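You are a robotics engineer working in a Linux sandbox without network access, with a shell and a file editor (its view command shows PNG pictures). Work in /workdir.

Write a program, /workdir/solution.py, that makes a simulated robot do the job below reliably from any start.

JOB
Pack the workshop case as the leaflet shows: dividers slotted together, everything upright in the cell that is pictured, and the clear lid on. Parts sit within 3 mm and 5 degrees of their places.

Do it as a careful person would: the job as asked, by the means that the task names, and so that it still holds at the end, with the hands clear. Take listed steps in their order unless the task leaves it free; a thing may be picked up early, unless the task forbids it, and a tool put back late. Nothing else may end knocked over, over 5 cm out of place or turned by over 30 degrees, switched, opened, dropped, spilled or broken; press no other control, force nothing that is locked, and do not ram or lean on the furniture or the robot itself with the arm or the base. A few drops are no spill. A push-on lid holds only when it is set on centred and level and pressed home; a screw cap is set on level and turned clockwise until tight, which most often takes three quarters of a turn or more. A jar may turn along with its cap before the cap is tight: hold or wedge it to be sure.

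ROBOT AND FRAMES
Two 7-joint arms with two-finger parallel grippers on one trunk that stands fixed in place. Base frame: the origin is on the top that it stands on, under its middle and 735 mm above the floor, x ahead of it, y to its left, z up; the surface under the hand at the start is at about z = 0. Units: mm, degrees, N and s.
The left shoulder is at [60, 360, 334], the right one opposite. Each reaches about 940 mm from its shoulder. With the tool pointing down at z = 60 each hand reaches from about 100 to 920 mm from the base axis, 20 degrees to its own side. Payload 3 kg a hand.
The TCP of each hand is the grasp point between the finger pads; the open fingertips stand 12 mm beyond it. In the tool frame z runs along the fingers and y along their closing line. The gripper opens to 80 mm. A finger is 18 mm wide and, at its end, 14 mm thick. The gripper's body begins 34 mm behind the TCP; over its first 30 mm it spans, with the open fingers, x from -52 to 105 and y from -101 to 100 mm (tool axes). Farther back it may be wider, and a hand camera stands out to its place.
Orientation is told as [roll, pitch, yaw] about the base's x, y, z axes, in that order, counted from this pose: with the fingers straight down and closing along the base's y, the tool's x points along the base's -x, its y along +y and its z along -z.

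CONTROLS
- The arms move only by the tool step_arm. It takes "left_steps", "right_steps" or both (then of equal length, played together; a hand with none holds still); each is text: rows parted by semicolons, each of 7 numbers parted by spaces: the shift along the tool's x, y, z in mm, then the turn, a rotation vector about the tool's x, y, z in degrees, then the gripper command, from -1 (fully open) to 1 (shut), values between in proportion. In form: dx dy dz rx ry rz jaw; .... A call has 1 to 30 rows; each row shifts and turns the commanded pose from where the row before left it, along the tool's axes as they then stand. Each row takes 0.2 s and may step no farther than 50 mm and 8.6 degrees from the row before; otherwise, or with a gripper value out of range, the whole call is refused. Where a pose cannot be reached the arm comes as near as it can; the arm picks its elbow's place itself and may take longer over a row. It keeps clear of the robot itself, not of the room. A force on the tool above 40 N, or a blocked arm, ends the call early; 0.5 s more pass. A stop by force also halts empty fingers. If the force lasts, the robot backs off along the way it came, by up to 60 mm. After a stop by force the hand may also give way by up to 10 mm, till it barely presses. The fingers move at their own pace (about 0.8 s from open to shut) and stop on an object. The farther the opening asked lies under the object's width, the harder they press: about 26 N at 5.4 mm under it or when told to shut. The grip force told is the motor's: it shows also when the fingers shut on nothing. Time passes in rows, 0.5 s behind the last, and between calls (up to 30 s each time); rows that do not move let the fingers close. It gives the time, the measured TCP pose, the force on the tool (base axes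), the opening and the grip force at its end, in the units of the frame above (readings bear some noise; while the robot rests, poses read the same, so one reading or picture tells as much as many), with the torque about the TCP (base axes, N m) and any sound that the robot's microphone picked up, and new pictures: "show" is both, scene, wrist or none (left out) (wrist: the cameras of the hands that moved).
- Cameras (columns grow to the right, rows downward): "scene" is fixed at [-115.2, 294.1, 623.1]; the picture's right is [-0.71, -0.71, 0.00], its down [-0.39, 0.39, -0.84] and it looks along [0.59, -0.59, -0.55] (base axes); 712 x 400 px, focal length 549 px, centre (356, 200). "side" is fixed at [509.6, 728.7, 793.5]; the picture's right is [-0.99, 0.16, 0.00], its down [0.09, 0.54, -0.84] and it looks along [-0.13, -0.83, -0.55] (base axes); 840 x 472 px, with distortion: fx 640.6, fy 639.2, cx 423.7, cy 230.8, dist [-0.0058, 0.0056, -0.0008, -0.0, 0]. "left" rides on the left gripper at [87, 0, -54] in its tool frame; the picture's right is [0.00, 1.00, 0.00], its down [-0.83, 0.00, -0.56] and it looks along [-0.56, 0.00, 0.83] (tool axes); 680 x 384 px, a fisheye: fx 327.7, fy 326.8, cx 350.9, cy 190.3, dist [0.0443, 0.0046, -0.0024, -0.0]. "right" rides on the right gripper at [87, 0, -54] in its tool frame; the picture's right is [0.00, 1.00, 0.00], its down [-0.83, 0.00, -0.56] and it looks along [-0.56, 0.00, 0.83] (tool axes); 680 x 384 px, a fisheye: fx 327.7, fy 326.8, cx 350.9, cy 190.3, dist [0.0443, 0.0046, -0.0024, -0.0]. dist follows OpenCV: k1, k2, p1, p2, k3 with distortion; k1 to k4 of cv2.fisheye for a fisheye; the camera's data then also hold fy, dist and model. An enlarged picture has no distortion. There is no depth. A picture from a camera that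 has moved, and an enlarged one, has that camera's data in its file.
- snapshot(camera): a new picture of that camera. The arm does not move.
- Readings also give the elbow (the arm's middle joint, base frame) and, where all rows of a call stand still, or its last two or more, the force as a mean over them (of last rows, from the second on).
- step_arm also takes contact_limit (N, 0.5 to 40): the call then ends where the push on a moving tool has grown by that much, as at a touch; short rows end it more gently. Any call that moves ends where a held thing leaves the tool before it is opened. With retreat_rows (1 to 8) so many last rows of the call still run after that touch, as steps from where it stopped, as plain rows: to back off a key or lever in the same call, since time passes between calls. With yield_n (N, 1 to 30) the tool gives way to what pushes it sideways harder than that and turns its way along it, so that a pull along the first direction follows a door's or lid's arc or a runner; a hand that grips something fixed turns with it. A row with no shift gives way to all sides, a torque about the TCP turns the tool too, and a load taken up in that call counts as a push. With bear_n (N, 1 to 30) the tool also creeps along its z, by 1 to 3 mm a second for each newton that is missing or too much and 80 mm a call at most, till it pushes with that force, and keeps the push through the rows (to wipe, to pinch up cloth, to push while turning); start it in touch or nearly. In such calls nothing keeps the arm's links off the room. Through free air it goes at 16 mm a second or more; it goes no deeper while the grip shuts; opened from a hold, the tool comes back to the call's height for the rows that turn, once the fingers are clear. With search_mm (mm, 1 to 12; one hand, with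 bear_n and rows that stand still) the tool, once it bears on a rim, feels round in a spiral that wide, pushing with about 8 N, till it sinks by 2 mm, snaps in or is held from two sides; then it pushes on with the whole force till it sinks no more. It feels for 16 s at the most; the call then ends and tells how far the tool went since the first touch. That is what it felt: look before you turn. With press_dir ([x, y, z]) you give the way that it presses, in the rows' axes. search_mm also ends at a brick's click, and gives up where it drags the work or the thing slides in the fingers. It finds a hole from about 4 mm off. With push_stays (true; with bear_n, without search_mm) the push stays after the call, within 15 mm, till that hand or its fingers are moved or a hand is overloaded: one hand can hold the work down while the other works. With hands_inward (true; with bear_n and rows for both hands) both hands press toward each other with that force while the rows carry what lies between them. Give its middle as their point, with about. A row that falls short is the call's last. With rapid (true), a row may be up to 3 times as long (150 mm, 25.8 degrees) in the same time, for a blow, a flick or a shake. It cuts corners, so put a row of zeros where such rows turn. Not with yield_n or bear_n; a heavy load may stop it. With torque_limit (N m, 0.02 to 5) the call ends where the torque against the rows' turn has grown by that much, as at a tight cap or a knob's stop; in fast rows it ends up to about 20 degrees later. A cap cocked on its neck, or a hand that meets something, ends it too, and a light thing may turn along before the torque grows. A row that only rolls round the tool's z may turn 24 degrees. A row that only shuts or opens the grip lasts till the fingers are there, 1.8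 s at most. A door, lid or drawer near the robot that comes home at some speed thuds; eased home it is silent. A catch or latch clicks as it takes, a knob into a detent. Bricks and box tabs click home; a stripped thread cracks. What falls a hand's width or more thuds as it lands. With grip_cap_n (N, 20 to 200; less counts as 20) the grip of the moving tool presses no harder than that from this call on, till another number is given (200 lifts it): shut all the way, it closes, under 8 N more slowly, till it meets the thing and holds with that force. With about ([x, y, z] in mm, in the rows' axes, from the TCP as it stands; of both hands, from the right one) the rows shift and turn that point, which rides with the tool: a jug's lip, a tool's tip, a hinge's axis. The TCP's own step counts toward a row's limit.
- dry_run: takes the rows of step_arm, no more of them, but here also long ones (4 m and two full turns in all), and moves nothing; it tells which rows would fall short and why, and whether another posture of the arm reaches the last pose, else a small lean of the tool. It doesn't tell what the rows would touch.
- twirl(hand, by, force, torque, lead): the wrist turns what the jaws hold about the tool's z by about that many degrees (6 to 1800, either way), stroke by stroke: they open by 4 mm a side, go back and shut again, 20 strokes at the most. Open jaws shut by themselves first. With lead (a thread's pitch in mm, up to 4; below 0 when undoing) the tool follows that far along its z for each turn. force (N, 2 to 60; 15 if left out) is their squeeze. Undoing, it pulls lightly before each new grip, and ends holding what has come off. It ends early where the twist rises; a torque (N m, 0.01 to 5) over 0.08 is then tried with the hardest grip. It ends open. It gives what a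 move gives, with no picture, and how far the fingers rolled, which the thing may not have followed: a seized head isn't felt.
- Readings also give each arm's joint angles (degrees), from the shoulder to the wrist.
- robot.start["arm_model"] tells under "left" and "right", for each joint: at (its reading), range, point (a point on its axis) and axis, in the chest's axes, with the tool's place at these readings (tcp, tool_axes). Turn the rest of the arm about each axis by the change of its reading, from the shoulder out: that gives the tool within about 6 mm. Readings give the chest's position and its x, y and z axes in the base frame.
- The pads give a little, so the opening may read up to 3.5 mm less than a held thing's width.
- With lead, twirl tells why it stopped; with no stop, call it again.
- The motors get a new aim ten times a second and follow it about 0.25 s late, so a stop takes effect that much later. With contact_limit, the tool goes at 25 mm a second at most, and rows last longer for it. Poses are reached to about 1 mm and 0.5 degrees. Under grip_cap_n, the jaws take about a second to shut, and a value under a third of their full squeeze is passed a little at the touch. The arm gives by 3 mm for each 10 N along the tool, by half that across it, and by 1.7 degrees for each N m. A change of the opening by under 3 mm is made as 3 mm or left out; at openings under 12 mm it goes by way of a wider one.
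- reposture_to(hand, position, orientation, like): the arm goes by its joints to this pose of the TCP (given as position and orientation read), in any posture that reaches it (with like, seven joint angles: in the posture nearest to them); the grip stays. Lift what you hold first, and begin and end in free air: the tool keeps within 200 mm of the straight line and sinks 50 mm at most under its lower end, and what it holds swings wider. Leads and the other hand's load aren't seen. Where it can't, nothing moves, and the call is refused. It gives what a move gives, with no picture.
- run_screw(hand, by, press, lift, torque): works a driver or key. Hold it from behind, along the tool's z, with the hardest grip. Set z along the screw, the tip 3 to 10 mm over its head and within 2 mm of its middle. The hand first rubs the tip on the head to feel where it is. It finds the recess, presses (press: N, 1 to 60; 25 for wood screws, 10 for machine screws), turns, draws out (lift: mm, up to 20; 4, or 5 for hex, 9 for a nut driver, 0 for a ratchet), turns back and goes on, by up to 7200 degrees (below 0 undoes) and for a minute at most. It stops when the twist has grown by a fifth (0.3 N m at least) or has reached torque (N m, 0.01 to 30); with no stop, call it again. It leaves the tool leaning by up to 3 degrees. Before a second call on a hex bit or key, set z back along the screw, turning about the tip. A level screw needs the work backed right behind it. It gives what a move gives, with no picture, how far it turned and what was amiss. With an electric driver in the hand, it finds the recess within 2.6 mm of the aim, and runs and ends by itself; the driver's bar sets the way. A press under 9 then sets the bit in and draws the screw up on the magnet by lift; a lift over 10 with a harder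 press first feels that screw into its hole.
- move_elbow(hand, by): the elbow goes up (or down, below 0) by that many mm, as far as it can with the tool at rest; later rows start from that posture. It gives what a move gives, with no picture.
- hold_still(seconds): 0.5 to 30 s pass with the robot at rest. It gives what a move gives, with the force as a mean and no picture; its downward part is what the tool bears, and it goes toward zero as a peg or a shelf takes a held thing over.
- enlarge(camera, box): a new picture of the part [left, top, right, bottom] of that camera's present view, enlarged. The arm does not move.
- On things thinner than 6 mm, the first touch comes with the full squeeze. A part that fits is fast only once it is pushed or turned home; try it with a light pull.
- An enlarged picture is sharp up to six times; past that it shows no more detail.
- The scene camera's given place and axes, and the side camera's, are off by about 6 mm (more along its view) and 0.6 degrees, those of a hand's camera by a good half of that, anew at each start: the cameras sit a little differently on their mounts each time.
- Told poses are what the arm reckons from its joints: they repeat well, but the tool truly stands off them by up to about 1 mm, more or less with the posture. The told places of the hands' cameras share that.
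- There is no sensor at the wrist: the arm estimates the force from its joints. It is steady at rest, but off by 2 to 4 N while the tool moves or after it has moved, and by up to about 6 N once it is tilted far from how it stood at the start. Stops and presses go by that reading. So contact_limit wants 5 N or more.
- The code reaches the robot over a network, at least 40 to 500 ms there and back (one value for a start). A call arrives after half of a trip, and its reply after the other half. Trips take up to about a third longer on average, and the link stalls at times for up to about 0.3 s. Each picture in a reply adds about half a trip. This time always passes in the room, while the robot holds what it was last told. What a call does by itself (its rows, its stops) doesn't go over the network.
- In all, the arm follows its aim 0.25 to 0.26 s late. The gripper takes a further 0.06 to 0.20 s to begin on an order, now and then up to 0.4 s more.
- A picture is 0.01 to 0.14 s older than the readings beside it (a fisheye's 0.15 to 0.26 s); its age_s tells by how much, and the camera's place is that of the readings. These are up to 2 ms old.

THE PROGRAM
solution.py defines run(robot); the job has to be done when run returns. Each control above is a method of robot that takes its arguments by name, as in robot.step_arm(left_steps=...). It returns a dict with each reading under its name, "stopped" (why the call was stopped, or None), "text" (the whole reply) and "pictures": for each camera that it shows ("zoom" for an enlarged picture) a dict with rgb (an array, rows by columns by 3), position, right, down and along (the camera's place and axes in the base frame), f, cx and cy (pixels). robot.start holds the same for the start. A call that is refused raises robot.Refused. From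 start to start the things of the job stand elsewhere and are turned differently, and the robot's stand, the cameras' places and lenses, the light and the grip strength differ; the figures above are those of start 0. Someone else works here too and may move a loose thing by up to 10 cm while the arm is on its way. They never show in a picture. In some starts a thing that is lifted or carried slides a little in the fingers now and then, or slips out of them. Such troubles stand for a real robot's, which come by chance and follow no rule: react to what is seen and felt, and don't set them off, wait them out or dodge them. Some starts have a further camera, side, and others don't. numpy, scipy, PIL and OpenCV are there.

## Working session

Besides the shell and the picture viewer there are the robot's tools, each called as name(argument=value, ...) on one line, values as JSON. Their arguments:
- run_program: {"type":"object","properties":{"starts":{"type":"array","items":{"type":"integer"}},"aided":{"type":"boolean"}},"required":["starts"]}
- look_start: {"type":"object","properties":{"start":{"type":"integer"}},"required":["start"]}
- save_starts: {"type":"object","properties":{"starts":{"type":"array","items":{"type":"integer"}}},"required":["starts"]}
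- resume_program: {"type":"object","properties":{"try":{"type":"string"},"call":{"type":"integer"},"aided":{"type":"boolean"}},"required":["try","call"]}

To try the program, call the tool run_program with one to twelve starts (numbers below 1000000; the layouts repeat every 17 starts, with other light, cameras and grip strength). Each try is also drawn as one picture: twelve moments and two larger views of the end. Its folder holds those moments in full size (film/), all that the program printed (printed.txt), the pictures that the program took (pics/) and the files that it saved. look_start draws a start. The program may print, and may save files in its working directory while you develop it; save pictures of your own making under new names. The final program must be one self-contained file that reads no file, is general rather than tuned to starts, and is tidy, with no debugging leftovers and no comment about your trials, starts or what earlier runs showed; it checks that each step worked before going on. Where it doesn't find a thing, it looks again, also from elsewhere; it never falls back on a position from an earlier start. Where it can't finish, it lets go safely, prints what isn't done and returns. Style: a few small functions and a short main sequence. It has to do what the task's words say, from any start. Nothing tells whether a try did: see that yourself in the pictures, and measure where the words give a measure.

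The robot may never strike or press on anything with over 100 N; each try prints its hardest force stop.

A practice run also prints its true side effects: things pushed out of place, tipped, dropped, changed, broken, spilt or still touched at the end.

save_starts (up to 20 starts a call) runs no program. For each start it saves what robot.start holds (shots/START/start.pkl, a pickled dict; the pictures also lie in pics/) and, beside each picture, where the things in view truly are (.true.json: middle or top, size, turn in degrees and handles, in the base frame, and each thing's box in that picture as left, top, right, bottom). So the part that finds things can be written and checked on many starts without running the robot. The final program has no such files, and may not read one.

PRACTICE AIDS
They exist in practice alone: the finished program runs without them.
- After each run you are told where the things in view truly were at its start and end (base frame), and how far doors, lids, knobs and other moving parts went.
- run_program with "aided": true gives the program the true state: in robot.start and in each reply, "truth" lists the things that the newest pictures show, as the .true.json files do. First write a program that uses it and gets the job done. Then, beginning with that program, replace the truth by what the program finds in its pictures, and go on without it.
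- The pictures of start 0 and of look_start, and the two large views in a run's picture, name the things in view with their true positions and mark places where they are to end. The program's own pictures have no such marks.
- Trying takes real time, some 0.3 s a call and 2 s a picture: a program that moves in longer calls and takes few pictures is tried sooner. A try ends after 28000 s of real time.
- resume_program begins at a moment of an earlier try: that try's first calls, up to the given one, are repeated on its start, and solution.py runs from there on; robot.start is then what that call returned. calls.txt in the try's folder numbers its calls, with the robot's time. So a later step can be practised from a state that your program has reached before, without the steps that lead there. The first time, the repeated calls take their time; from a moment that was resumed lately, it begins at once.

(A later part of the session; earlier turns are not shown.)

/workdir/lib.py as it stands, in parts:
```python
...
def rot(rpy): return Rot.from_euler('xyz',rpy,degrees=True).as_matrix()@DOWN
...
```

```bash
cd /workdir; grep -v zoom runs/005_start0/printed.txt | cut -c1-200; ls runs/005_start0/pics | grep png | tr '\n' ' '
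```

```text
go [ 348.6777248  -370.          208.58365873] [0, 34, 0] -> [348.2, -369.6, 208.7] [-0.4, 33.9, 0.0] [0.3, 0.1, -0.9] 80.0 None [-12.2, -12.6, 11.1, 150.5, 0.8, 75.8, -2.7]
go [ 307.13948376 -370.          213.71816632] [0, 20, 0] -> [306.9, -369.9, 214.4] [0.2, 20.1, 0.3] [-0.5, 0.3, -0.1] 80.0 None [-10.5, -32.6, 9.3, 166.0, 4.3, 66.4, -6.1]
go [ 248.4  -370.    203.41] [0, 0, 0] -> [286.1, -370.1, 210.0] [0.0, 13.1, -0.2] [-1.1, 0.1, -0.3] 80.0 None [-21.7, -46.0, 23.8, 173.7, 17.2, 64.4, -15.8]
go [ 307.         -374.71779982  233.11949865] [0, 20, 90] -> [350.6, -374.3, 225.5] [13.8, 19.4, 95.0] [1.0, 0.7, -0.4] 80.0 None [-10.3, -29.7, 18.5, 163.0, -11.3, 60.2, -80.9]
go [ 302.28220018 -370.          233.11949865] [0, 20, 0] -> [345.8, -369.7, 226.9] [0.0, 32.9, 0.1] [0.3, 0.5, 0.3] 80.0 None [-26.8, -17.4, 25.5, 150.5, 5.0, 78.4, -7.1]
go [ 307.         -365.28220018  233.11949865] [0, 20, -90] -> [350.6, -365.3, 225.6] [-13.6, 19.3, -94.6] [-2.4, -2.7, -0.5] 80.0 None [-37.4, -30.5, 27.5, 160.6, 31.7, 69.0, 59.7]
go [ 348.6777248  -370.          208.58365873] [0, 34, 0] -> [385.2, -370.2, 191.7] [0.3, 46.9, 0.4] [-1.0, 1.1, -0.1] 80.0 None [-30.0, 5.5, 28.8, 135.7, -2.7, 86.4, 1.0]
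go [ 348.76499961 -257.          118.5831498 ] [0, 34, 0] -> [365.3, -257.3, 105.0] [-0.1, 47.0, -0.1] [-1.2, -1.2, -0.2] 80.0 None [-24.1, 19.0, 36.3, 138.5, 0.0, 72.0, 15.4]
go [ 348.76499961 -483.          118.5831498 ] [0, 34, 0] -> [364.6, -484.0, 104.9] [0.2, 47.0, 0.0] [-2.4, 0.7, -0.8] 80.0 None [-36.3, 17.0, 19.9, 137.0, -16.9, 74.4, -3.0]
go [ 291.76499961 -370.          118.5831498 ] [0, 34, 0] -> [309.5, -370.5, 117.7] [-0.3, 47.0, -0.1] [-1.5, -0.1, -0.5] 80.0 None [-29.6, 5.8, 27.6, 151.1, -3.9, 70.9, 1.8]
go [ 291.76499961 -257.          118.5831498 ] [0, 34, 0] -> [309.2, -256.8, 117.7] [-0.2, 47.0, 0.0] [-1.5, -1.2, 0.3] 80.0 None [-24.9, 8.7, 39.2, 148.9, 6.6, 70.0, 11.4]
go [ 450.7456052  -550.          126.58326289] [0, 34, 0] -> [466.9, -549.2, 89.8] [-0.1, 47.0, 0.0] [0.4, -1.2, -0.5] 80.0 None [-35.6, 33.5, 17.7, 111.8, -21.9, 83.8, -4.6]
go [ 368.7456052  -550.          144.58326289] [0, 34, 0] -> [390.4, -550.3, 125.9] [0.0, 47.0, 0.0] [-1.1, -0.2, -1.3] 80.0 None [-39.3, 19.5, 17.3, 128.2, -20.9, 79.9, -7.9]
go [ 455.43759749 -370.          226.62480154] [0, 15, 0] -> [492.9, -369.1, 186.9] [0.0, 27.8, 0.0] [-1.6, -0.5, -0.1] 80.0 None [-28.5, 9.6, 27.9, 128.2, -4.6, 71.3, 2.8]
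go [ 400. -200.  200.] [0, 0, 0] -> [432.2, -199.7, 172.8] [-0.1, 12.8, 0.1] [0.2, -0.5, 0.4] 80.0 None [-16.2, -3.3, 38.3, 146.1, 8.8, 48.8, 15.1]
go [ 400. -200.  200.] [0, 0, 0] -> [432.5, -200.2, 173.0] [0.0, 12.9, 0.1] [0.1, -0.5, 0.4] 0.0 None [-16.3, -3.3, 38.2, 146.1, 9.0, 48.9, 14.9]
go [ 400. -200.  200.] [0, 0, 90] -> [433.1, -199.7, 172.5] [12.8, 0.1, 90.3] [-0.3, -0.5, -1.0] 49.6 None [-11.6, -2.9, 33.6, 146.0, 8.2, 48.7, -74.6]
000_left.png 000_right.png 000_scene.png 000_side.png 001_right.png 003_zoom.png 005_zoom.png 008_zoom.png 011_zoom.png 015_zoom.png 019_zoom.png 024_zoom.png 029_zoom.png 033_zoom.png 036_zoom.png 040_zoom.png 044_zoom.png 047_zoom.png 051_zoom.png 054_zoom.png 057_zoom.png 058_right.png 061_zoom.png 065_zoom.png 067_zoom.png 069_zoom.png 
```

```bash
cd /workdir; cat > mont.py <<'E'
import cv2,numpy as np,sys
out=sys.argv[1];cols=int(sys.argv[2]);w=int(sys.argv[3])
ims=[cv2.imread(f) for f in sys.argv[4:]]
ims=[cv2.resize(i,(w,int(i.shape[0]*w/i.shape[1])),interpolation=cv2.INTER_AREA if i.shape[1]>w else cv2.INTER_CUBIC) for i in ims]
for i,f in zip(ims,sys.argv[4:]): cv2.putText(i,f.split('/')[-1][:-4],(4,14),0,.5,(0,255,255),1)
rows=[]
for r in range(0,len(ims),cols):
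    row=ims[r:r+cols];h=max(i.shape[0] for i in row)
    row=[cv2.copyMakeBorder(i,0,h-i.shape[0],0,0,0) for i in row]+[np.zeros((h,w,3),np.uint8)]*(cols-len(row))
    rows.append(np.hstack(row))
cv2.imwrite(out,np.vstack(rows))
E
d=runs/005_start0/pics; python3 mont.py v/a.png 3 560 $d/{003,005,019,033,036,040,047,051,054}_zoom.png; python3 mont.py v/b.png 2 680 $d/{057,061,065,067}_zoom.png $d/058_right.png $d/069_zoom.png
```

```text
(no output)
```

View /workdir/v/a.png

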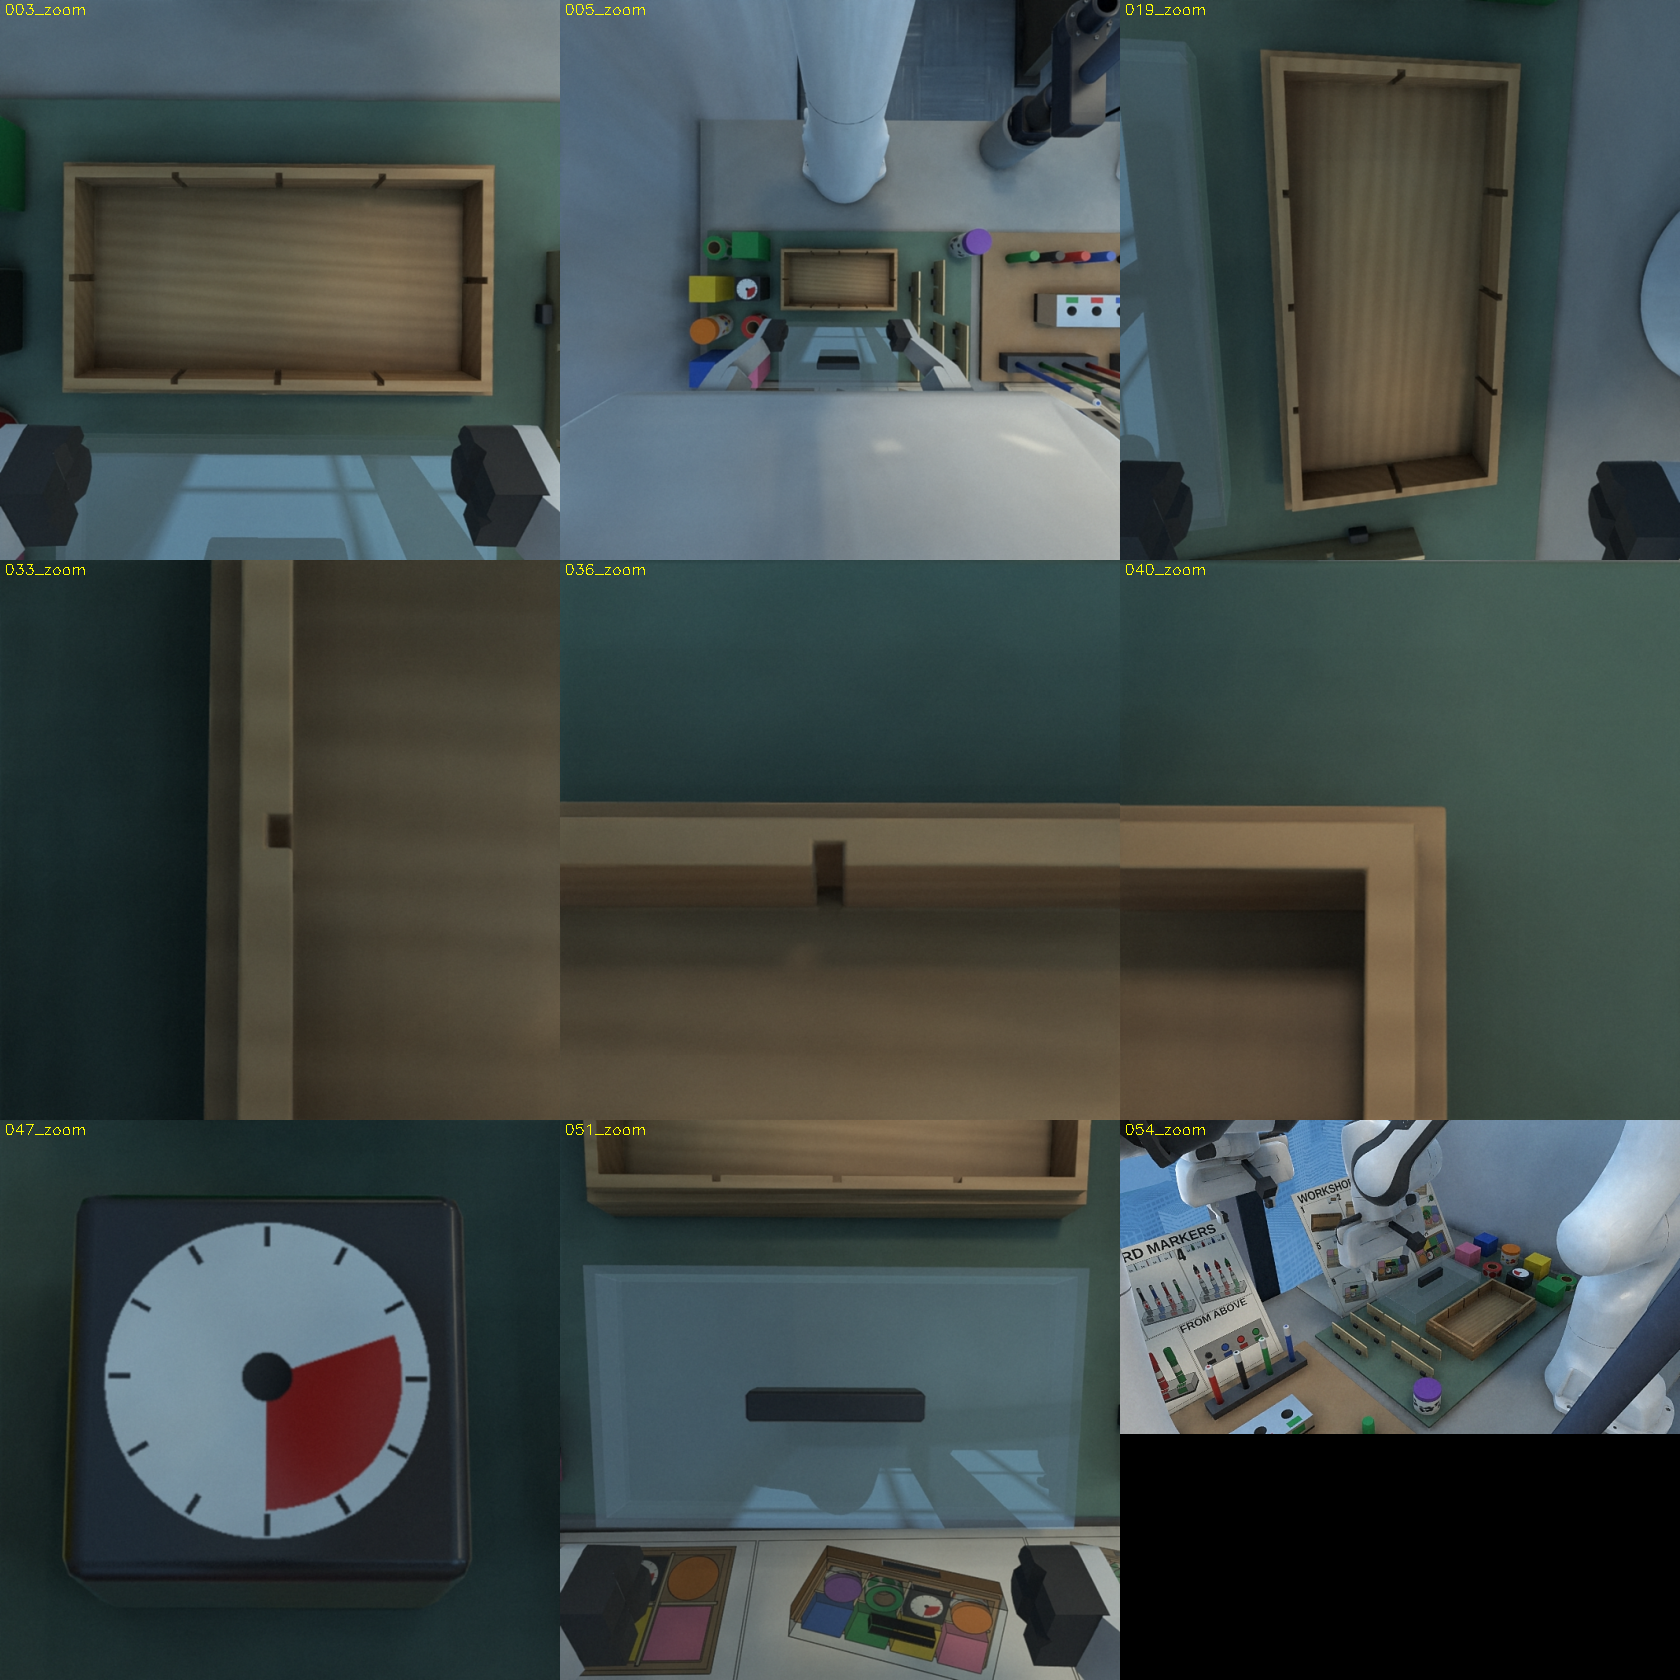

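View /workdir/v/b.png

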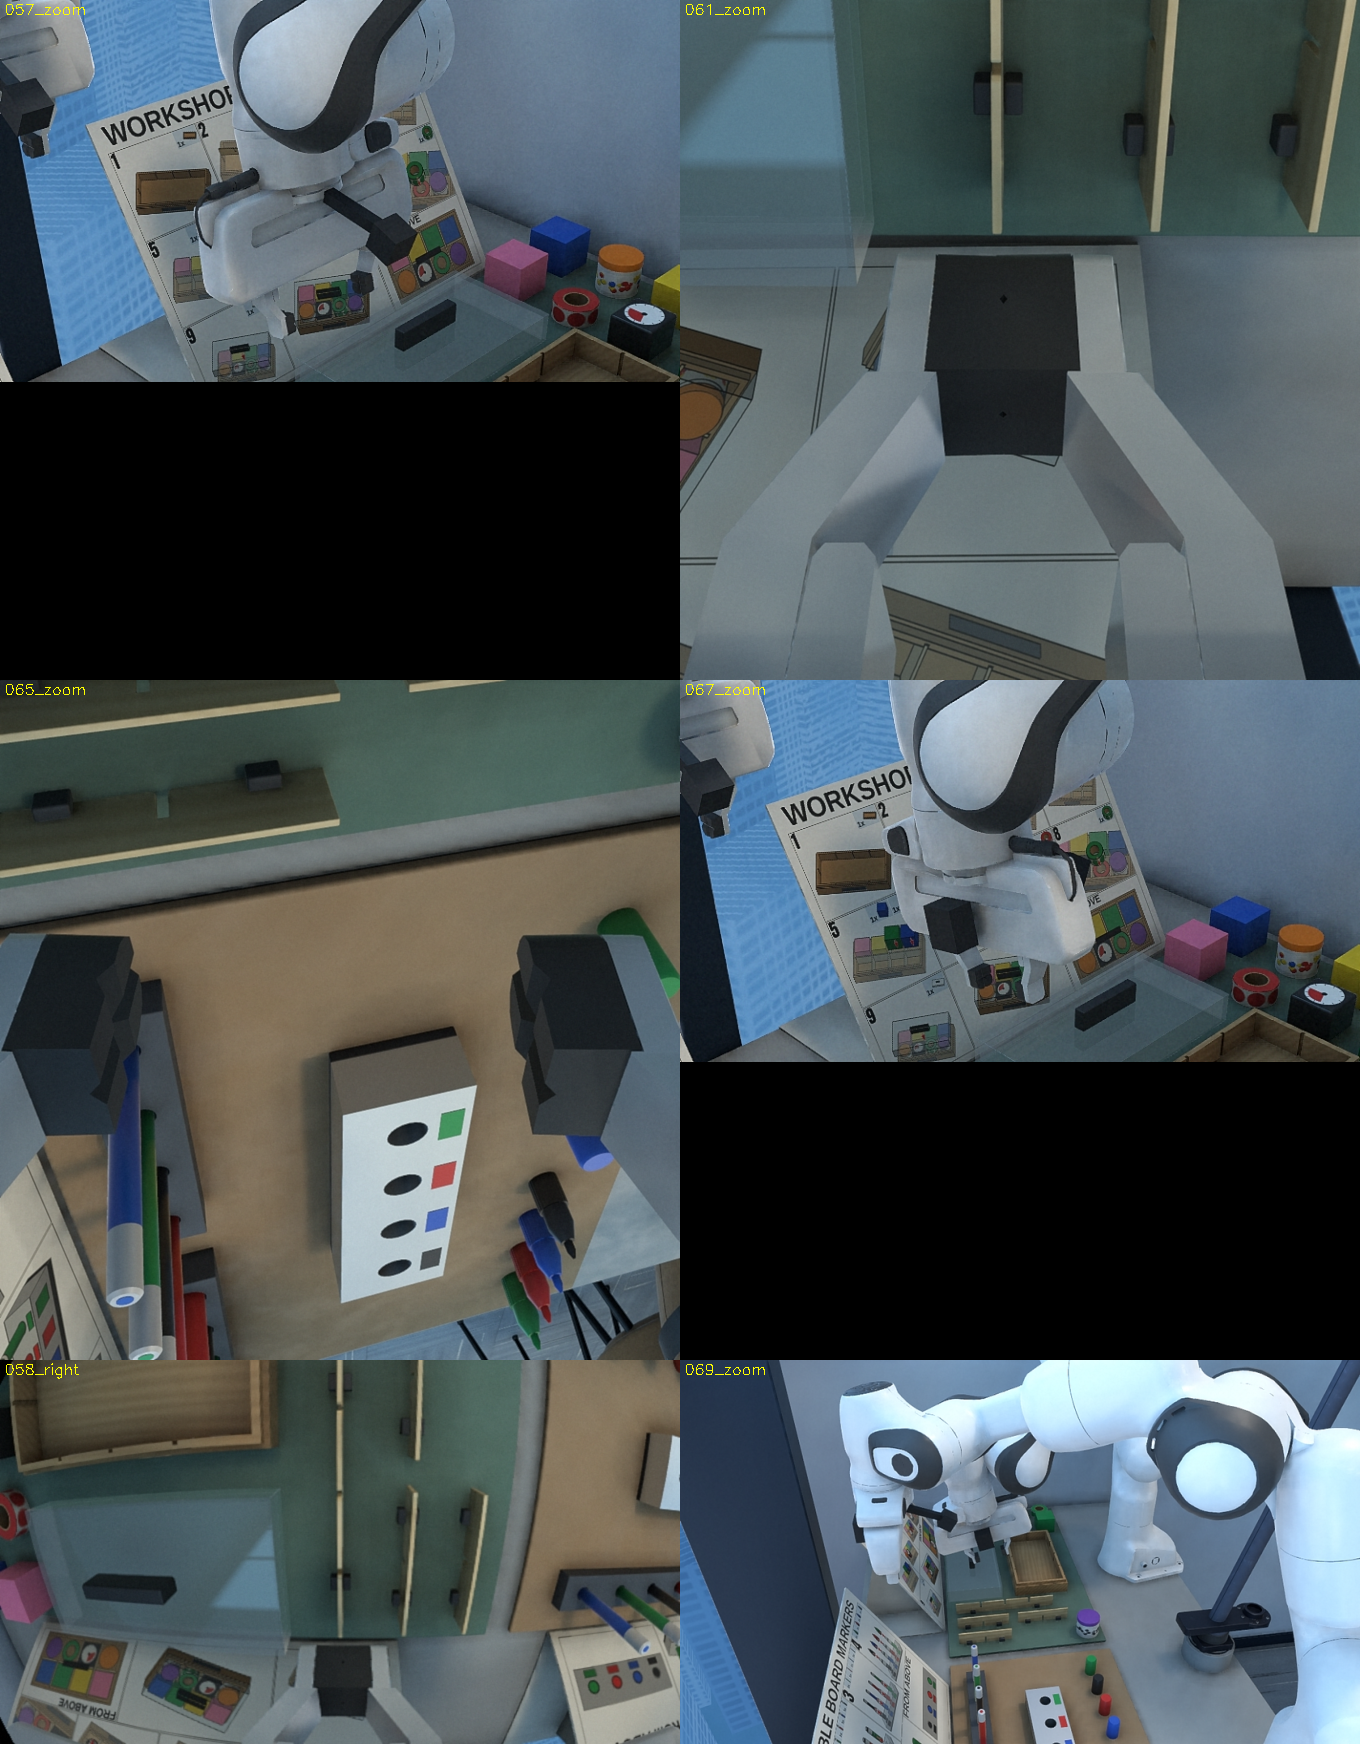

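```bash
cd /workdir; grep -A1 "^go" runs/005_start0/printed.txt | cut -c1-125 | head -12; cat > kin.py <<'E'
import numpy as np,pickle
from scipy.spatial.transform import Rotation as Rot
from scipy.optimize import least_squares
from lib import rot
st=pickle.load(open('shots/0/start.pkl','rb'))
def rod(a,t):
    K=np.array([[0,-a[2],a[1]],[a[2],0,-a[0]],[-a[1],a[0],0]]);return np.eye(3)+np.sin(t)*K+(1-np.cos(t))*K@K
class Kin:
    def __init__(s,hand='right'):
        m=st['arm_model'][hand];s.at=np.array(m['at']);s.rng=np.array(m['range']);c=np.array(st['chest position'])
        s.pt=np.array(m['point'])+c;s.ax=np.array(m['axis']);s.ax/=np.linalg.norm(s.ax,axis=1)[:,None];s.tcp=np.array(m['tcp'])+c;s.R0=np.array(m['tool_axes']).T
    def fk(s,q,full=False):
        R=np.eye(3);t=np.zeros(3);P=[];A=[]
        for i in range(7):
            P.append(R@s.pt[i]+t);A.append(R@s.ax[i])
            Q=rod(s.ax[i],np.radians(q[i]-s.at[i]));t=t+R@(s.pt[i]-Q@s.pt[i]);R=R@Q
        if full: return R@s.tcp+t,R@s.R0,np.array(P),np.array(A)
        return R@s.tcp+t,R@s.R0
    def ik(s,p,R,q0,w=0.0,it=150,margin=2,qn=None):
        q=np.array(q0,float);lo=s.rng[:,0]+margin;hi=s.rng[:,1]-margin
        for k in range(it):
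            pp,RR,P,A=s.fk(q,True)
            e=np.r_[p-pp,200*Rot.from_matrix(R@RR.T).as_rotvec()]
            if np.abs(e).max()<0.02: break
            J=np.vstack([np.cross(A,pp-P).T,200*A.T])
            free=np.ones(7,bool)
            for _ in range(3):
                Jf=J*free;dq=np.degrees(Jf.T@np.linalg.solve(Jf@Jf.T+25*np.eye(6),e))
                bad=((q>=hi)&(dq>0))|((q<=lo)&(dq<0))
                if not bad.any():break
                free&=~bad
            dq*=min(1,10/max(np.abs(dq).max(),1e-9));q=np.clip(q+dq,lo,hi)
        return q,np.abs(e).max()
if __name__=='__main__':
    k=Kin();print(k.fk([-12.2,-12.6,11.1,150.5,0.8,75.8,-2.7]))
    rng=np.random.default_rng(0)
    for p,rpy in [([222,-335,55],[0,0,0]),([250,-363,50],[0,0,90])]:
        sols=[]
        for i in range(150):
            q,e=k.ik(np.array(p),rot(rpy),rng.uniform(k.rng[:,0],k.rng[:,1]),it=80)
            if e<.1:
                _,_,P,_=k.fk(q,True)
                if P[3][2]>250: sols.append(np.r_[q,P[3],P[4]])
        print(p,rpy)
        for s in sorted(sols,key=lambda s:s[4]): print(np.round(s).astype(int))
E
python3 kin.py
```

```text
go [ 348.6777248  -370.          208.58365873] [0, 34, 0] -> [348.2, -369.6, 208.7] [-0.4, 33.9, 0.0] [0.3, 0.1, -0.9] 80.0 N
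   zoom (680, 680, 3) 585.9 342.0 340.5 [348.4, -369.9, 209.1] [-0.2, 33.8, 0.1] [ 307.1 -369.9  303. ] ['stopped', 'text', '
--
go [ 307.13948376 -370.          213.71816632] [0, 20, 0] -> [306.9, -369.9, 214.4] [0.2, 20.1, 0.3] [-0.5, 0.3, -0.1] 80.0 N
   zoom (680, 680, 3) 585.9 342.0 340.5 [307.0, -370.1, 214.2] [0.1, 20.3, 0.3] [ 245.  -370.7  295.5] ['stopped', 'text', '1
go [ 248.4  -370.    203.41] [0, 0, 0] -> [286.1, -370.1, 210.0] [0.0, 13.1, -0.2] [-1.1, 0.1, -0.3] 80.0 None [-21.7, -46.0,
   zoom (680, 680, 3) 585.9 342.0 340.5 [286.3, -370.0, 210.1] [0.0, 13.1, -0.2] [ 214.7 -369.9  283.1] ['stopped', 'text', '
go [ 307.         -374.71779982  233.11949865] [0, 20, 90] -> [350.6, -374.3, 225.5] [13.8, 19.4, 95.0] [1.0, 0.7, -0.4] 80.0
   zoom (680, 680, 3) 644.9 342.2 366.3 [350.5, -374.4, 225.4] [13.7, 19.4, 94.8] [ 369.1 -437.6  304.2] ['stopped', 'text', 
go [ 302.28220018 -370.          233.11949865] [0, 20, 0] -> [345.8, -369.7, 226.9] [0.0, 32.9, 0.1] [0.3, 0.5, 0.3] 80.0 Non
go [ 307.         -365.28220018  233.11949865] [0, 20, -90] -> [350.6, -365.3, 225.6] [-13.6, 19.3, -94.6] [-2.4, -2.7, -0.5]
   zoom (680, 680, 3) 644.9 342.2 366.3 [350.7, -365.3, 225.9] [-13.7, 19.4, -94.6] [ 368.9 -302.1  304.7] ['stopped', 'text'
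(array([ 348.03631729, -369.62678574,  208.74444161]), array([[-8.29521656e-01, -5.04291599e-03, -5.58453203e-01],
       [-6.16782789e-04,  9.99967522e-01, -8.11384801e-03],
       [ 5.58475427e-01, -6.38550077e-03, -8.29496712e-01]]))
[222, -335, 55] [0, 0, 0]
[  13    8  -13  166 -162   -6 -198  185 -350  636  306 -362  262]
[  15    8  -18  167 -156   -6 -207  184 -354  636  301 -375  262]
[  15    8  -18  167 -156   -6 -207  184 -354  636  301 -375  262]
[  15    8  -18  167 -156   -6 -207  184 -354  636  300 -375  262]
[  15    8  -18  167 -156   -6 -207  184 -353  636  300 -375  262]
[  15    8  -18  167 -156   -6 -207  184 -353  636  300 -375  262]
[   0    6   31  172  133   -4 -102  164 -318  641  241 -249  262]
[   0    6   31  172  133   -4 -102  164 -318  641  241 -249  262]
[   0    6   31  172  133   -4 -102  164 -318  641  241 -249  262]
[   0    6   30  172  133   -4 -102  164 -318  641  241 -249  262]
[   0    6   30  172  133   -4 -102  164 -318  641  241 -249  262]
[   0    6   30  172  133   -4 -102  164 -318  641  241 -249  262]
[   0    6   30  172  133   -4 -102  164 -318  641  241 -249  262]
[   0    6   30  172  133   -4 -102  164 -318  641  241 -249  262]
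[   0    6   30  172  133   -4 -102  164 -318  641  241 -249  262]
[   0    6   30  172  133   -4 -102  164 -318  641  241 -249  262]
[   0    6   30  172  133   -4 -102  164 -318  641  241 -249  262]
[   0    6   30  172  133   -4 -102  164 -318  641  241 -249  262]
[   0    6   30  172  133   -4 -102  164 -318  641  241 -249  262]
[   0    6   30  172  133   -4 -102  164 -318  641  241 -249  262]
[   0    6   30  172  133   -4 -102  164 -318  641  241 -249  262]
[   0    6   30  172  133   -4 -102  164 -318  641  241 -249  262]
[   4    8   13  166  162   -6 -145  183 -332  636  294 -284  262]
[250, -363, 50] [0, 0, 90]
[   5   11  -16  163 -155   -7   54  201 -371  628  321 -415  257]
[   6   11  -19  163 -150   -7   48  200 -373  629  315 -422  257]
[   8   10  -27  167 -134   -6   25  191 -379  633  288 -443  257]
[   1    7  -26  172 -114   -4    0  175 -394  638  250 -451  257]
[   1    7  -26  172 -114   -4    0  175 -394  638  250 -451  257]
[   1    7  -26  172 -114   -4    0  175 -394  638  250 -451  257]
[   1    7  -26  172 -114   -4    0  175 -394  638  250 -451  257]
[   1    7  -26  172 -114   -4    0  175 -394  638  250 -451  257]
[   1    7  -26  172 -114   -4    0  175 -394  638  250 -451  257]
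[   1    7  -26  172 -114   -4    0  175 -394  638  250 -451  257]
[   1    7  -26  172 -114   -4    0  175 -394  638  250 -451  257]
[   1    7  -26  172 -114   -4    0  175 -393  638  250 -451  257]
[   1    7  -26  172 -114   -4    0  175 -393  638  250 -451  257]
[   1    7  -26  172 -114   -4    0  175 -393  638  250 -451  257]
[   1    7  -26  172 -114   -4    0  175 -393  638  250 -451  257]
[   1    7  -26  172 -114   -4    0  175 -393  638  250 -451  257]
[   1    7  -26  172 -114   -4    0  175 -393  638  250 -451  257]
[   1    7  -26  172 -114   -4    0  175 -393  638  250 -451  257]
[  -3    7   26  172  114   -4 -182  176 -330  638  252 -275  257]
[  -3    7   26  172  114   -4 -182  176 -330  638  252 -275  257]
[  -3    7   26  172  114   -4 -182  176 -330  638  252 -275  257]
[  -3    7   26  172  114   -4 -182  176 -330  638  252 -275  257]
[  -3    7   26  172  114   -4 -182  176 -330  638  252 -275  257]
[  -3    7   26  172  114   -4 -182  176 -330  638  252 -275  257]
[  -3    7   26  172  114   -4 -182  176 -330  638  252 -275  257]
[  -3    7   26  172  114   -4 -182  176 -330  638  252 -275  257]
[  -3    7   26  172  114   -4 -182  176 -330  638  252 -275  257]
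[  -3    7   26  172  114   -4 -182  176 -330  638  252 -275  257]
[  -3    7   26  172  114   -4 -182  176 -330  638  252 -275  257]
[  -3    7   26  172  114   -4 -182  176 -330  638  252 -275  257]
[ -10   10   28  167  131   -6 -204  190 -344  633  285 -282  257]
[  -6   11   13  162  160   -7  117  203 -355  628  328 -323  257]
[  -5   11   13  162  160   -7  117  203 -355  628  328 -323  257]
[  -5   11   13  162  160   -7  117  203 -355  628  328 -323  257]
[  -5   11   13  162  160   -7  117  203 -355  628  328 -323  257]
[  -5   11   13  162  160   -7  117  203 -355  628  328 -323  257]
[  -5   12   12  162  162   -7  115  203 -356  628  330 -326  257]
[  -5   12   12  162  162   -7  114  203 -356  628  330 -327  257]
[  -5   12   12  162  162   -7  114  203 -356  628  330 -327  257]
[  -5   12   12  162  162   -7  114  203 -356  628  330 -327  257]
```

```bash
cd /workdir; cat >> lib.py <<'E'
def rows_between(p0,R0,p,R,jaw=-1,step=45,ang=8):
    p0=np.array(p0,float);p=np.array(p,float)
    rv=Rot.from_matrix(R0.T@R).as_rotvec(degrees=True)
    n=max(1,int(np.ceil(max(np.linalg.norm(p-p0)/step,np.linalg.norm(rv)/ang))))
    rows=[];Rc=R0.copy()
    for i in range(n):
        rows.append(' '.join('%.3f'%v for v in [*(Rc.T@(p-p0)/n),*(rv/n),jaw]))
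        Rc=Rc@Rot.from_rotvec(rv/n,degrees=True).as_matrix()
    return rows
def here(r,h='right'): return np.array(r[h+'_position']),rot(r[h+'_orientation'])
def brief(r,h='right'): return f"t={r['t']} p={r[h+'_position']} o={r[h+'_orientation']} q={r[h+'_joint angles']} F={r[h+'_wrist_force']} g={r[h+'_finger_gap']} {r['stopped']}"
E
cat lib.py > solution.py; cat >> solution.py <<'E'
def run(robot):
    r=robot.start
    def dry(*poses):
        p,R=here(r);rows=[]
        for q,o in poses:
            rows+=rows_between(p,R,q,rot(o),step=60,ang=15);p,R=np.array(q,float),rot(o)
        print('DRY',poses,len(rows),'\n   ',robot.dry_run(right_steps=';'.join(rows))['text'])
    for yaw in (90,-90):
        dry(([250,-363,150],[0,0,yaw]),([250,-363,45],[0,0,yaw]))
    for yaw in (0,179,-179):
        dry(([222,-335,150],[0,0,yaw]),([222,-335,55],[0,0,yaw]))
    for yaw in (0,90,-90):
        dry(([187,-544,150],[0,0,yaw]),([187,-544,50],[0,0,yaw]))
    def rep(p,o,like=None):
        try:
            kw={} if like is None else dict(like=like)
            r=robot.reposture_to(hand='right',position=p,orientation=o,**kw);print('REP',p,o,like,'\n   ',brief(r));return r
        except robot.Refused as e: print('REFUSED',p,o,like,e)
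    r=rep([330,-363,200],[0,0,90]) or r
    r=rep([250,-363,150],[0,0,90],[6,11,-19,163,-150,-7,48]) or r
    print(r['text'])
    dry(([250,-363,40],[0,0,90]))
    dry(([222,-335,150],[0,0,179]),([222,-335,50],[0,0,179]))
    dry(([222,-390,150],[0,0,179]),([222,-390,50],[0,0,179]))
    dry(([222,-335,150],[0,0,0]),([222,-335,50],[0,0,0]))
    dry(([343,-197,150],[0,0,0]),([343,-197,30],[0,0,0]))
    dry(([343,-197,150],[0,0,179]),([343,-197,30],[0,0,179]))
    dry(([437,-541,150],[0,0,0]),([437,-541,50],[0,0,0]))
    robot.snapshot(camera='side');robot.snapshot(camera='scene');robot.snapshot(camera='right')
E
```

```text
(no output)
```

run_program(starts=[1], aided=true)

```text
start 1: the program ran to its end; ended at 12 s after 20 calls; force stops 0; side effects: none; picture: runs/006_start1/film.png
truly, at the start (base frame, mm): workshop case middle [250.0, -363.0, 25.0], turned -89.0 degrees; long divider middle [343.0, -197.0, 22.0], turned 1.0 degrees; short divider middle [397.0, -146.0, 22.0], turned 1.0 degrees; short divider middle [396.0, -96.0, 22.0], turned 1.0 degrees; short divider middle [262.0, -148.0, 22.0], turned 1.0 degrees; pink note cube middle [437.0, -541.0, 31.0], turned -89.0 degrees; yellow note cube middle [273.0, -625.0, 31.0], turned -89.0 degrees; green note cube middle [187.0, -544.0, 31.0], turned -89.0 degrees; blue note cube middle [438.0, -623.0, 31.0], turned -89.0 degrees; pin tub middle [355.0, -624.0, 31.0], turned -89.0 degrees; timer middle [272.0, -543.0, 28.0], turned -89.0 degrees; magnet tub middle [171.0, -96.0, 31.0], turned -89.0 degrees; red sticker roll middle [354.0, -542.0, 19.0], turned -89.0 degrees; green sticker roll middle [188.0, -626.0, 19.0], turned -89.0 degrees; clear lid middle [410.0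, -361.0, 37.0], turned -89.0 degrees; blue ink cartridge middle [487.0, 15.0, 60.0], turned -90.0 degrees
truly, at the end (base frame, mm): workshop case middle [250.0, -363.0, 25.0], turned -89.0 degrees; long divider middle [343.0, -197.0, 22.0], turned 1.0 degrees; short divider middle [397.0, -146.0, 22.0], turned 1.0 degrees; short divider middle [396.0, -96.0, 22.0], turned 1.0 degrees; short divider middle [262.0, -148.0, 22.0], turned 1.0 degrees; pink note cube middle [437.0, -541.0, 31.0], turned -89.0 degrees; green note cube middle [187.0, -544.0, 31.0], turned -89.0 degrees; blue note cube middle [438.0, -623.0, 31.0], turned -89.0 degrees; pin tub middle [355.0, -624.0, 31.0], turned -89.0 degrees; timer middle [272.0, -543.0, 28.0], turned -89.0 degrees; magnet tub middle [171.0, -96.0, 31.0], turned -89.0 degrees; red sticker roll middle [354.0, -542.0, 19.0], turned -89.0 degrees; clear lid middle [410.0, -361.0, 37.0], turned -89.0 degrees; green work board middle [310.0, -362.0, 9.0], turned -89.0 degrees; blue ink cartridge middle [487.0, 15.0, 60.0], turned -90.0 degrees; green ink cartridge middle [487.0, 65.0, 60.0], turned -90.0 degrees
rce: [-0.1, 0.0, -0.1]
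left_ft_torque: [0.03, 0.01, 0.02]
left_finger_gap: 80.0
left_finger_force: 0.0
left_joint angles: [32.6, 12.3, 4.7, 102.4, -1.2, 65.3, 37.7]
left_elbow: [181.2, 275.2, 625.2]
right_position: [250.2, -363.1, 149.7]
right_orientation: [-0.3, -0.1, 90.1]
right_wrist_force: [1.0, 2.9, -3.7]
right_ft_torque: [-0.08, -0.06, 0.18]
right_finger_gap: 80.0
right_finger_force: 0.1
right_joint angles: [-44.1, -13.3, 36.0, 163.3, -163.1, -28.2, 66.1]
right_elbow: [88.1, -319.9, 656.9]
chest position: [-0.1, 0.1, 334.2]
chest axes: [[1.0, 0.0, 0.0], [0.0, 1.0, 0.0], [0.0, 0.0, 1.0]]
head pan, tilt: [-33.7, 61.0]
DRY (([250, -363, 40], [0, 0, 90]),) 2 
    right hand would fall short: row 1, 2 (row 1: the arm would meet the robot's body; short by 23.0 mm and 0.0 degrees; no clear posture reaches the last pose from here; it does with the tool turned by [0.0, 15.0, 0.0] degrees about the base axes)
DRY (([222, -335, 150], [0, 0, 179]), ([222, -335, 50], [0, 0, 179])) 8 
    right hand would fall short: row 7, 8 (row 7: the arm would meet the robot's body; short by 10.0 mm and 0.0 degrees; another posture of the arm reaches the last pose)
DRY (([222, -390, 150], [0, 0, 179]), ([222, -390, 50], [0, 0, 179])) 8 
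    right hand would fall short: row 7, 8 (row 7: the arm would meet the robot's body; short by 10.0 mm and 0.0 degrees; another posture of the arm reaches the last pose)
DRY (([222, -335, 150], [0, 0, 0]), ([222, -335, 50], [0, 0, 0])) 9 
    right hand would fall short: row 6, 7, 8, 9 (row 6: the arm would meet the robot's body; short by 6.0 mm and 12.0 degrees; no clear posture reaches the last pose from here; it does with the tool turned by [0.0, 30.0, 0.0] degrees about the base axes)
DRY (([343, -197, 150], [0, 0, 0]), ([343, -197, 30], [0, 0, 0])) 9 
    right hand would fall short: row 4, 5, 6, 7, 8, 9 (row 4: joint 6, 7 at its end (1 is at the shoulder); short by 8.0 mm and 3.0 degrees; another posture of the arm reaches the last pose)
DRY (([343, -197, 150], [0, 0, 179]), ([343, -197, 30], [0, 0, 179])) 8 
    right hand would fall short: row 6 (row 6: joint 5, 6 at its end (1 is at the shoulder); short by 15.0 mm and 7.0 degrees; another posture of the arm reaches the last pose)
DRY (([437, -541, 150], [0, 0, 0]), ([437, -541, 50], [0, 0, 0])) 9 
    right hand would fall short: row 5, 6, 7, 8, 9 (row 5: joint 5, 6 at its end (1 is at the shoulder); short by 38.0 mm and 12.0 degrees; another posture of the arm reaches the last pose)
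```

```bash
cd /workdir; cat $(ls -d runs/* | tail -1)/printed.txt | cut -c1-700
```

```text
DRY (([250, -363, 150], [0, 0, 90]), ([250, -363, 45], [0, 0, 90])) 9 
    right hand would fall short: row 5, 6, 7, 8, 9 (row 5: joint 2, 4 at its end (1 is at the shoulder); short by 19.0 mm and 6.0 degrees; no clear posture reaches the last pose from here; it does with the tool turned by [0.0, 15.0, 0.0] degrees about the base axes)
DRY (([250, -363, 150], [0, 0, -90]), ([250, -363, 45], [0, 0, -90])) 8 
    right hand would fall short: row 4, 5, 6, 7, 8 (row 4: joint 2, 4 at its end (1 is at the shoulder); short by 6.0 mm and 2.0 degrees; no clear posture reaches the last pose from here; it does with the tool turned by [0.0, 15.0, 0.0] degrees about the base axes)
DRY (([222, -335, 150], [0, 0, 0]), ([222, -335, 55], [0, 0, 0])) 8 
    right hand would fall short: row 4, 5, 6, 7, 8 (row 4: joint 2, 4 at its end (1 is at the shoulder); short by 34.0 mm and 0.0 degrees; no clear posture reaches the last pose from here; it does with the tool turned by [0.0, 30.0, 0.0] degrees about the base axes)
DRY (([222, -335, 150], [0, 0, 179]), ([222, -335, 55], [0, 0, 179])) 14 
    right hand would fall short: row 7, 8, 9, 10, 11, 12, 13, 14 (row 7: joint 2, 4 at its end (1 is at the shoulder); short by 8.0 mm and 4.0 degrees; another posture of the arm reaches the last pose)
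DRY (([222, -335, 150], [0, 0, -179]), ([222, -335, 55], [0, 0, -179])) 14 
    right hand would fall short: row 7, 8, 9, 10, 11, 12, 13, 14 (row 7: joint 2, 4 at its end (1 is at the shoulder); short by 8.0 mm and 4.0 degrees; another posture of the arm reaches the last pose)
DRY (([187, -544, 150], [0, 0, 0]), ([187, -544, 50], [0, 0, 0])) 6 
    right hand would fall short: row 4, 5, 6 (row 4: joint 2, 4 at its end (1 is at the shoulder); short by 45.0 mm and 0.0 degrees; another posture of the arm reaches the last pose)
DRY (([187, -544, 150], [0, 0, 90]), ([187, -544, 50], [0, 0, 90])) 9 
    right hand would fall short: row 6, 7, 8, 9 (row 6: joint 2, 4 at its end (1 is at the shoulder); short by 14.0 mm and 5.0 degrees; another posture of the arm reaches the last pose)
DRY (([187, -544, 150], [0, 0, -90]), ([187, -544, 50], [0, 0, -90])) 8 
    right hand would fall short: row 5, 6, 7, 8 (row 5: joint 2, 4 at its end (1 is at the shoulder); short by 8.0 mm and 3.0 degrees; another posture of the arm reaches the last pose)
REP [330, -363, 200] [0, 0, 90] None 
    t=5.4 p=[329.7, -362.4, 199.8] o=[0.0, -0.2, 90.1] q=[42.6, -58.4, -55.7, 173.0, -52.3, 62.5, -54.1] F=[-0.5, 1.9, -2.1] g=80.0 None
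REP [250, -363, 150] [0, 0, 90] [6, 11, -19, 163, -150, -7, 48] 
    t=9.2 p=[250.2, -363.1, 149.7] o=[-0.3, -0.1, 90.1] q=[-44.1, -13.3, 36.0, 163.3, -163.1, -28.2, 66.1] F=[1.0, 2.9, -3.7] g=80.0 None
t: 9.2
left_position: [555.4, -11.6, 332.9]
left_orientation: [0.0, -0.1, 0.0]
left_wrist_force: [-0.1, 0.0, -0.1]
left_ft_torque: [0.03, 0.01, 0.02]
left_finger_gap: 80.0
left_finger_force: 0.0
left_joint angles: [32.6, 12.3, 4.7, 102.4, -1.2, 65.3, 37.7]
left_elbow: [181.2, 275.2, 625.2]
right_position: [250.2, -363.1, 149.7]
right_orientation: [-0.3, -0.1, 90.1]
right_wrist_force: [1.0, 2.9, -3.7]
right_ft_torque: [-0.08, -0.06, 0.18]
right_finger_gap: 80.0
right_finger_force: 0.1
right_joint angles: [-44.1, -13.3, 36.0, 163.3, -163.1, -28.2, 66.1]
right_elbow: [88.1, -319.9, 656.9]
chest position: [-0.1, 0.1, 334.2]
chest axes: [[1.0, 0.0, 0.0], [0.0, 1.0, 0.0], [0.0, 0.0, 1.0]]
head pan, tilt: [-33.7, 61.0]
DRY (([250, -363, 40], [0, 0, 90]),) 2 
    right hand would fall short: row 1, 2 (row 1: the arm would meet the robot's body; short by 23.0 mm and 0.0 degrees; no clear posture reaches the last pose from here; it does with the tool turned by [0.0, 15.0, 0.0] degrees about the base axes)
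DRY (([222, -335, 150], [0, 0, 179]), ([222, -335, 50], [0, 0, 179])) 8 
    right hand would fall short: row 7, 8 (row 7: the arm would meet the robot's body; short by 10.0 mm and 0.0 degrees; another posture of the arm reaches the last pose)
DRY (([222, -390, 150], [0, 0, 179]), ([222, -390, 50], [0, 0, 179])) 8 
    right hand would fall short: row 7, 8 (row 7: the arm would meet the robot's body; short by 10.0 mm and 0.0 degrees; another posture of the arm reaches the last pose)
DRY (([222, -335, 150], [0, 0, 0]), ([222, -335, 50], [0, 0, 0])) 9 
    right hand would fall short: row 6, 7, 8, 9 (row 6: the arm would meet the robot's body; short by 6.0 mm and 12.0 degrees; no clear posture reaches the last pose from here; it does with the tool turned by [0.0, 30.0, 0.0] degrees about the base axes)
DRY (([343, -197, 150], [0, 0, 0]), ([343, -197, 30], [0, 0, 0])) 9 
    right hand would fall short: row 4, 5, 6, 7, 8, 9 (row 4: joint 6, 7 at its end (1 is at the shoulder); short by 8.0 mm and 3.0 degrees; another posture of the arm reaches the last pose)
DRY (([343, -197, 150], [0, 0, 179]), ([343, -197, 30], [0, 0, 179])) 8 
    right hand would fall short: row 6 (row 6: joint 5, 6 at its end (1 is at the shoulder); short by 15.0 mm and 7.0 degrees; another posture of the arm reaches the last pose)
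DRY (([437, -541, 150], [0, 0, 0]), ([437, -541, 50], [0, 0, 0])) 9 
    right hand would fall short: row 5, 6, 7, 8, 9 (row 5: joint 5, 6 at its end (1 is at the shoulder); short by 38.0 mm and 12.0 degrees; another posture of the arm reaches the last pose)
```

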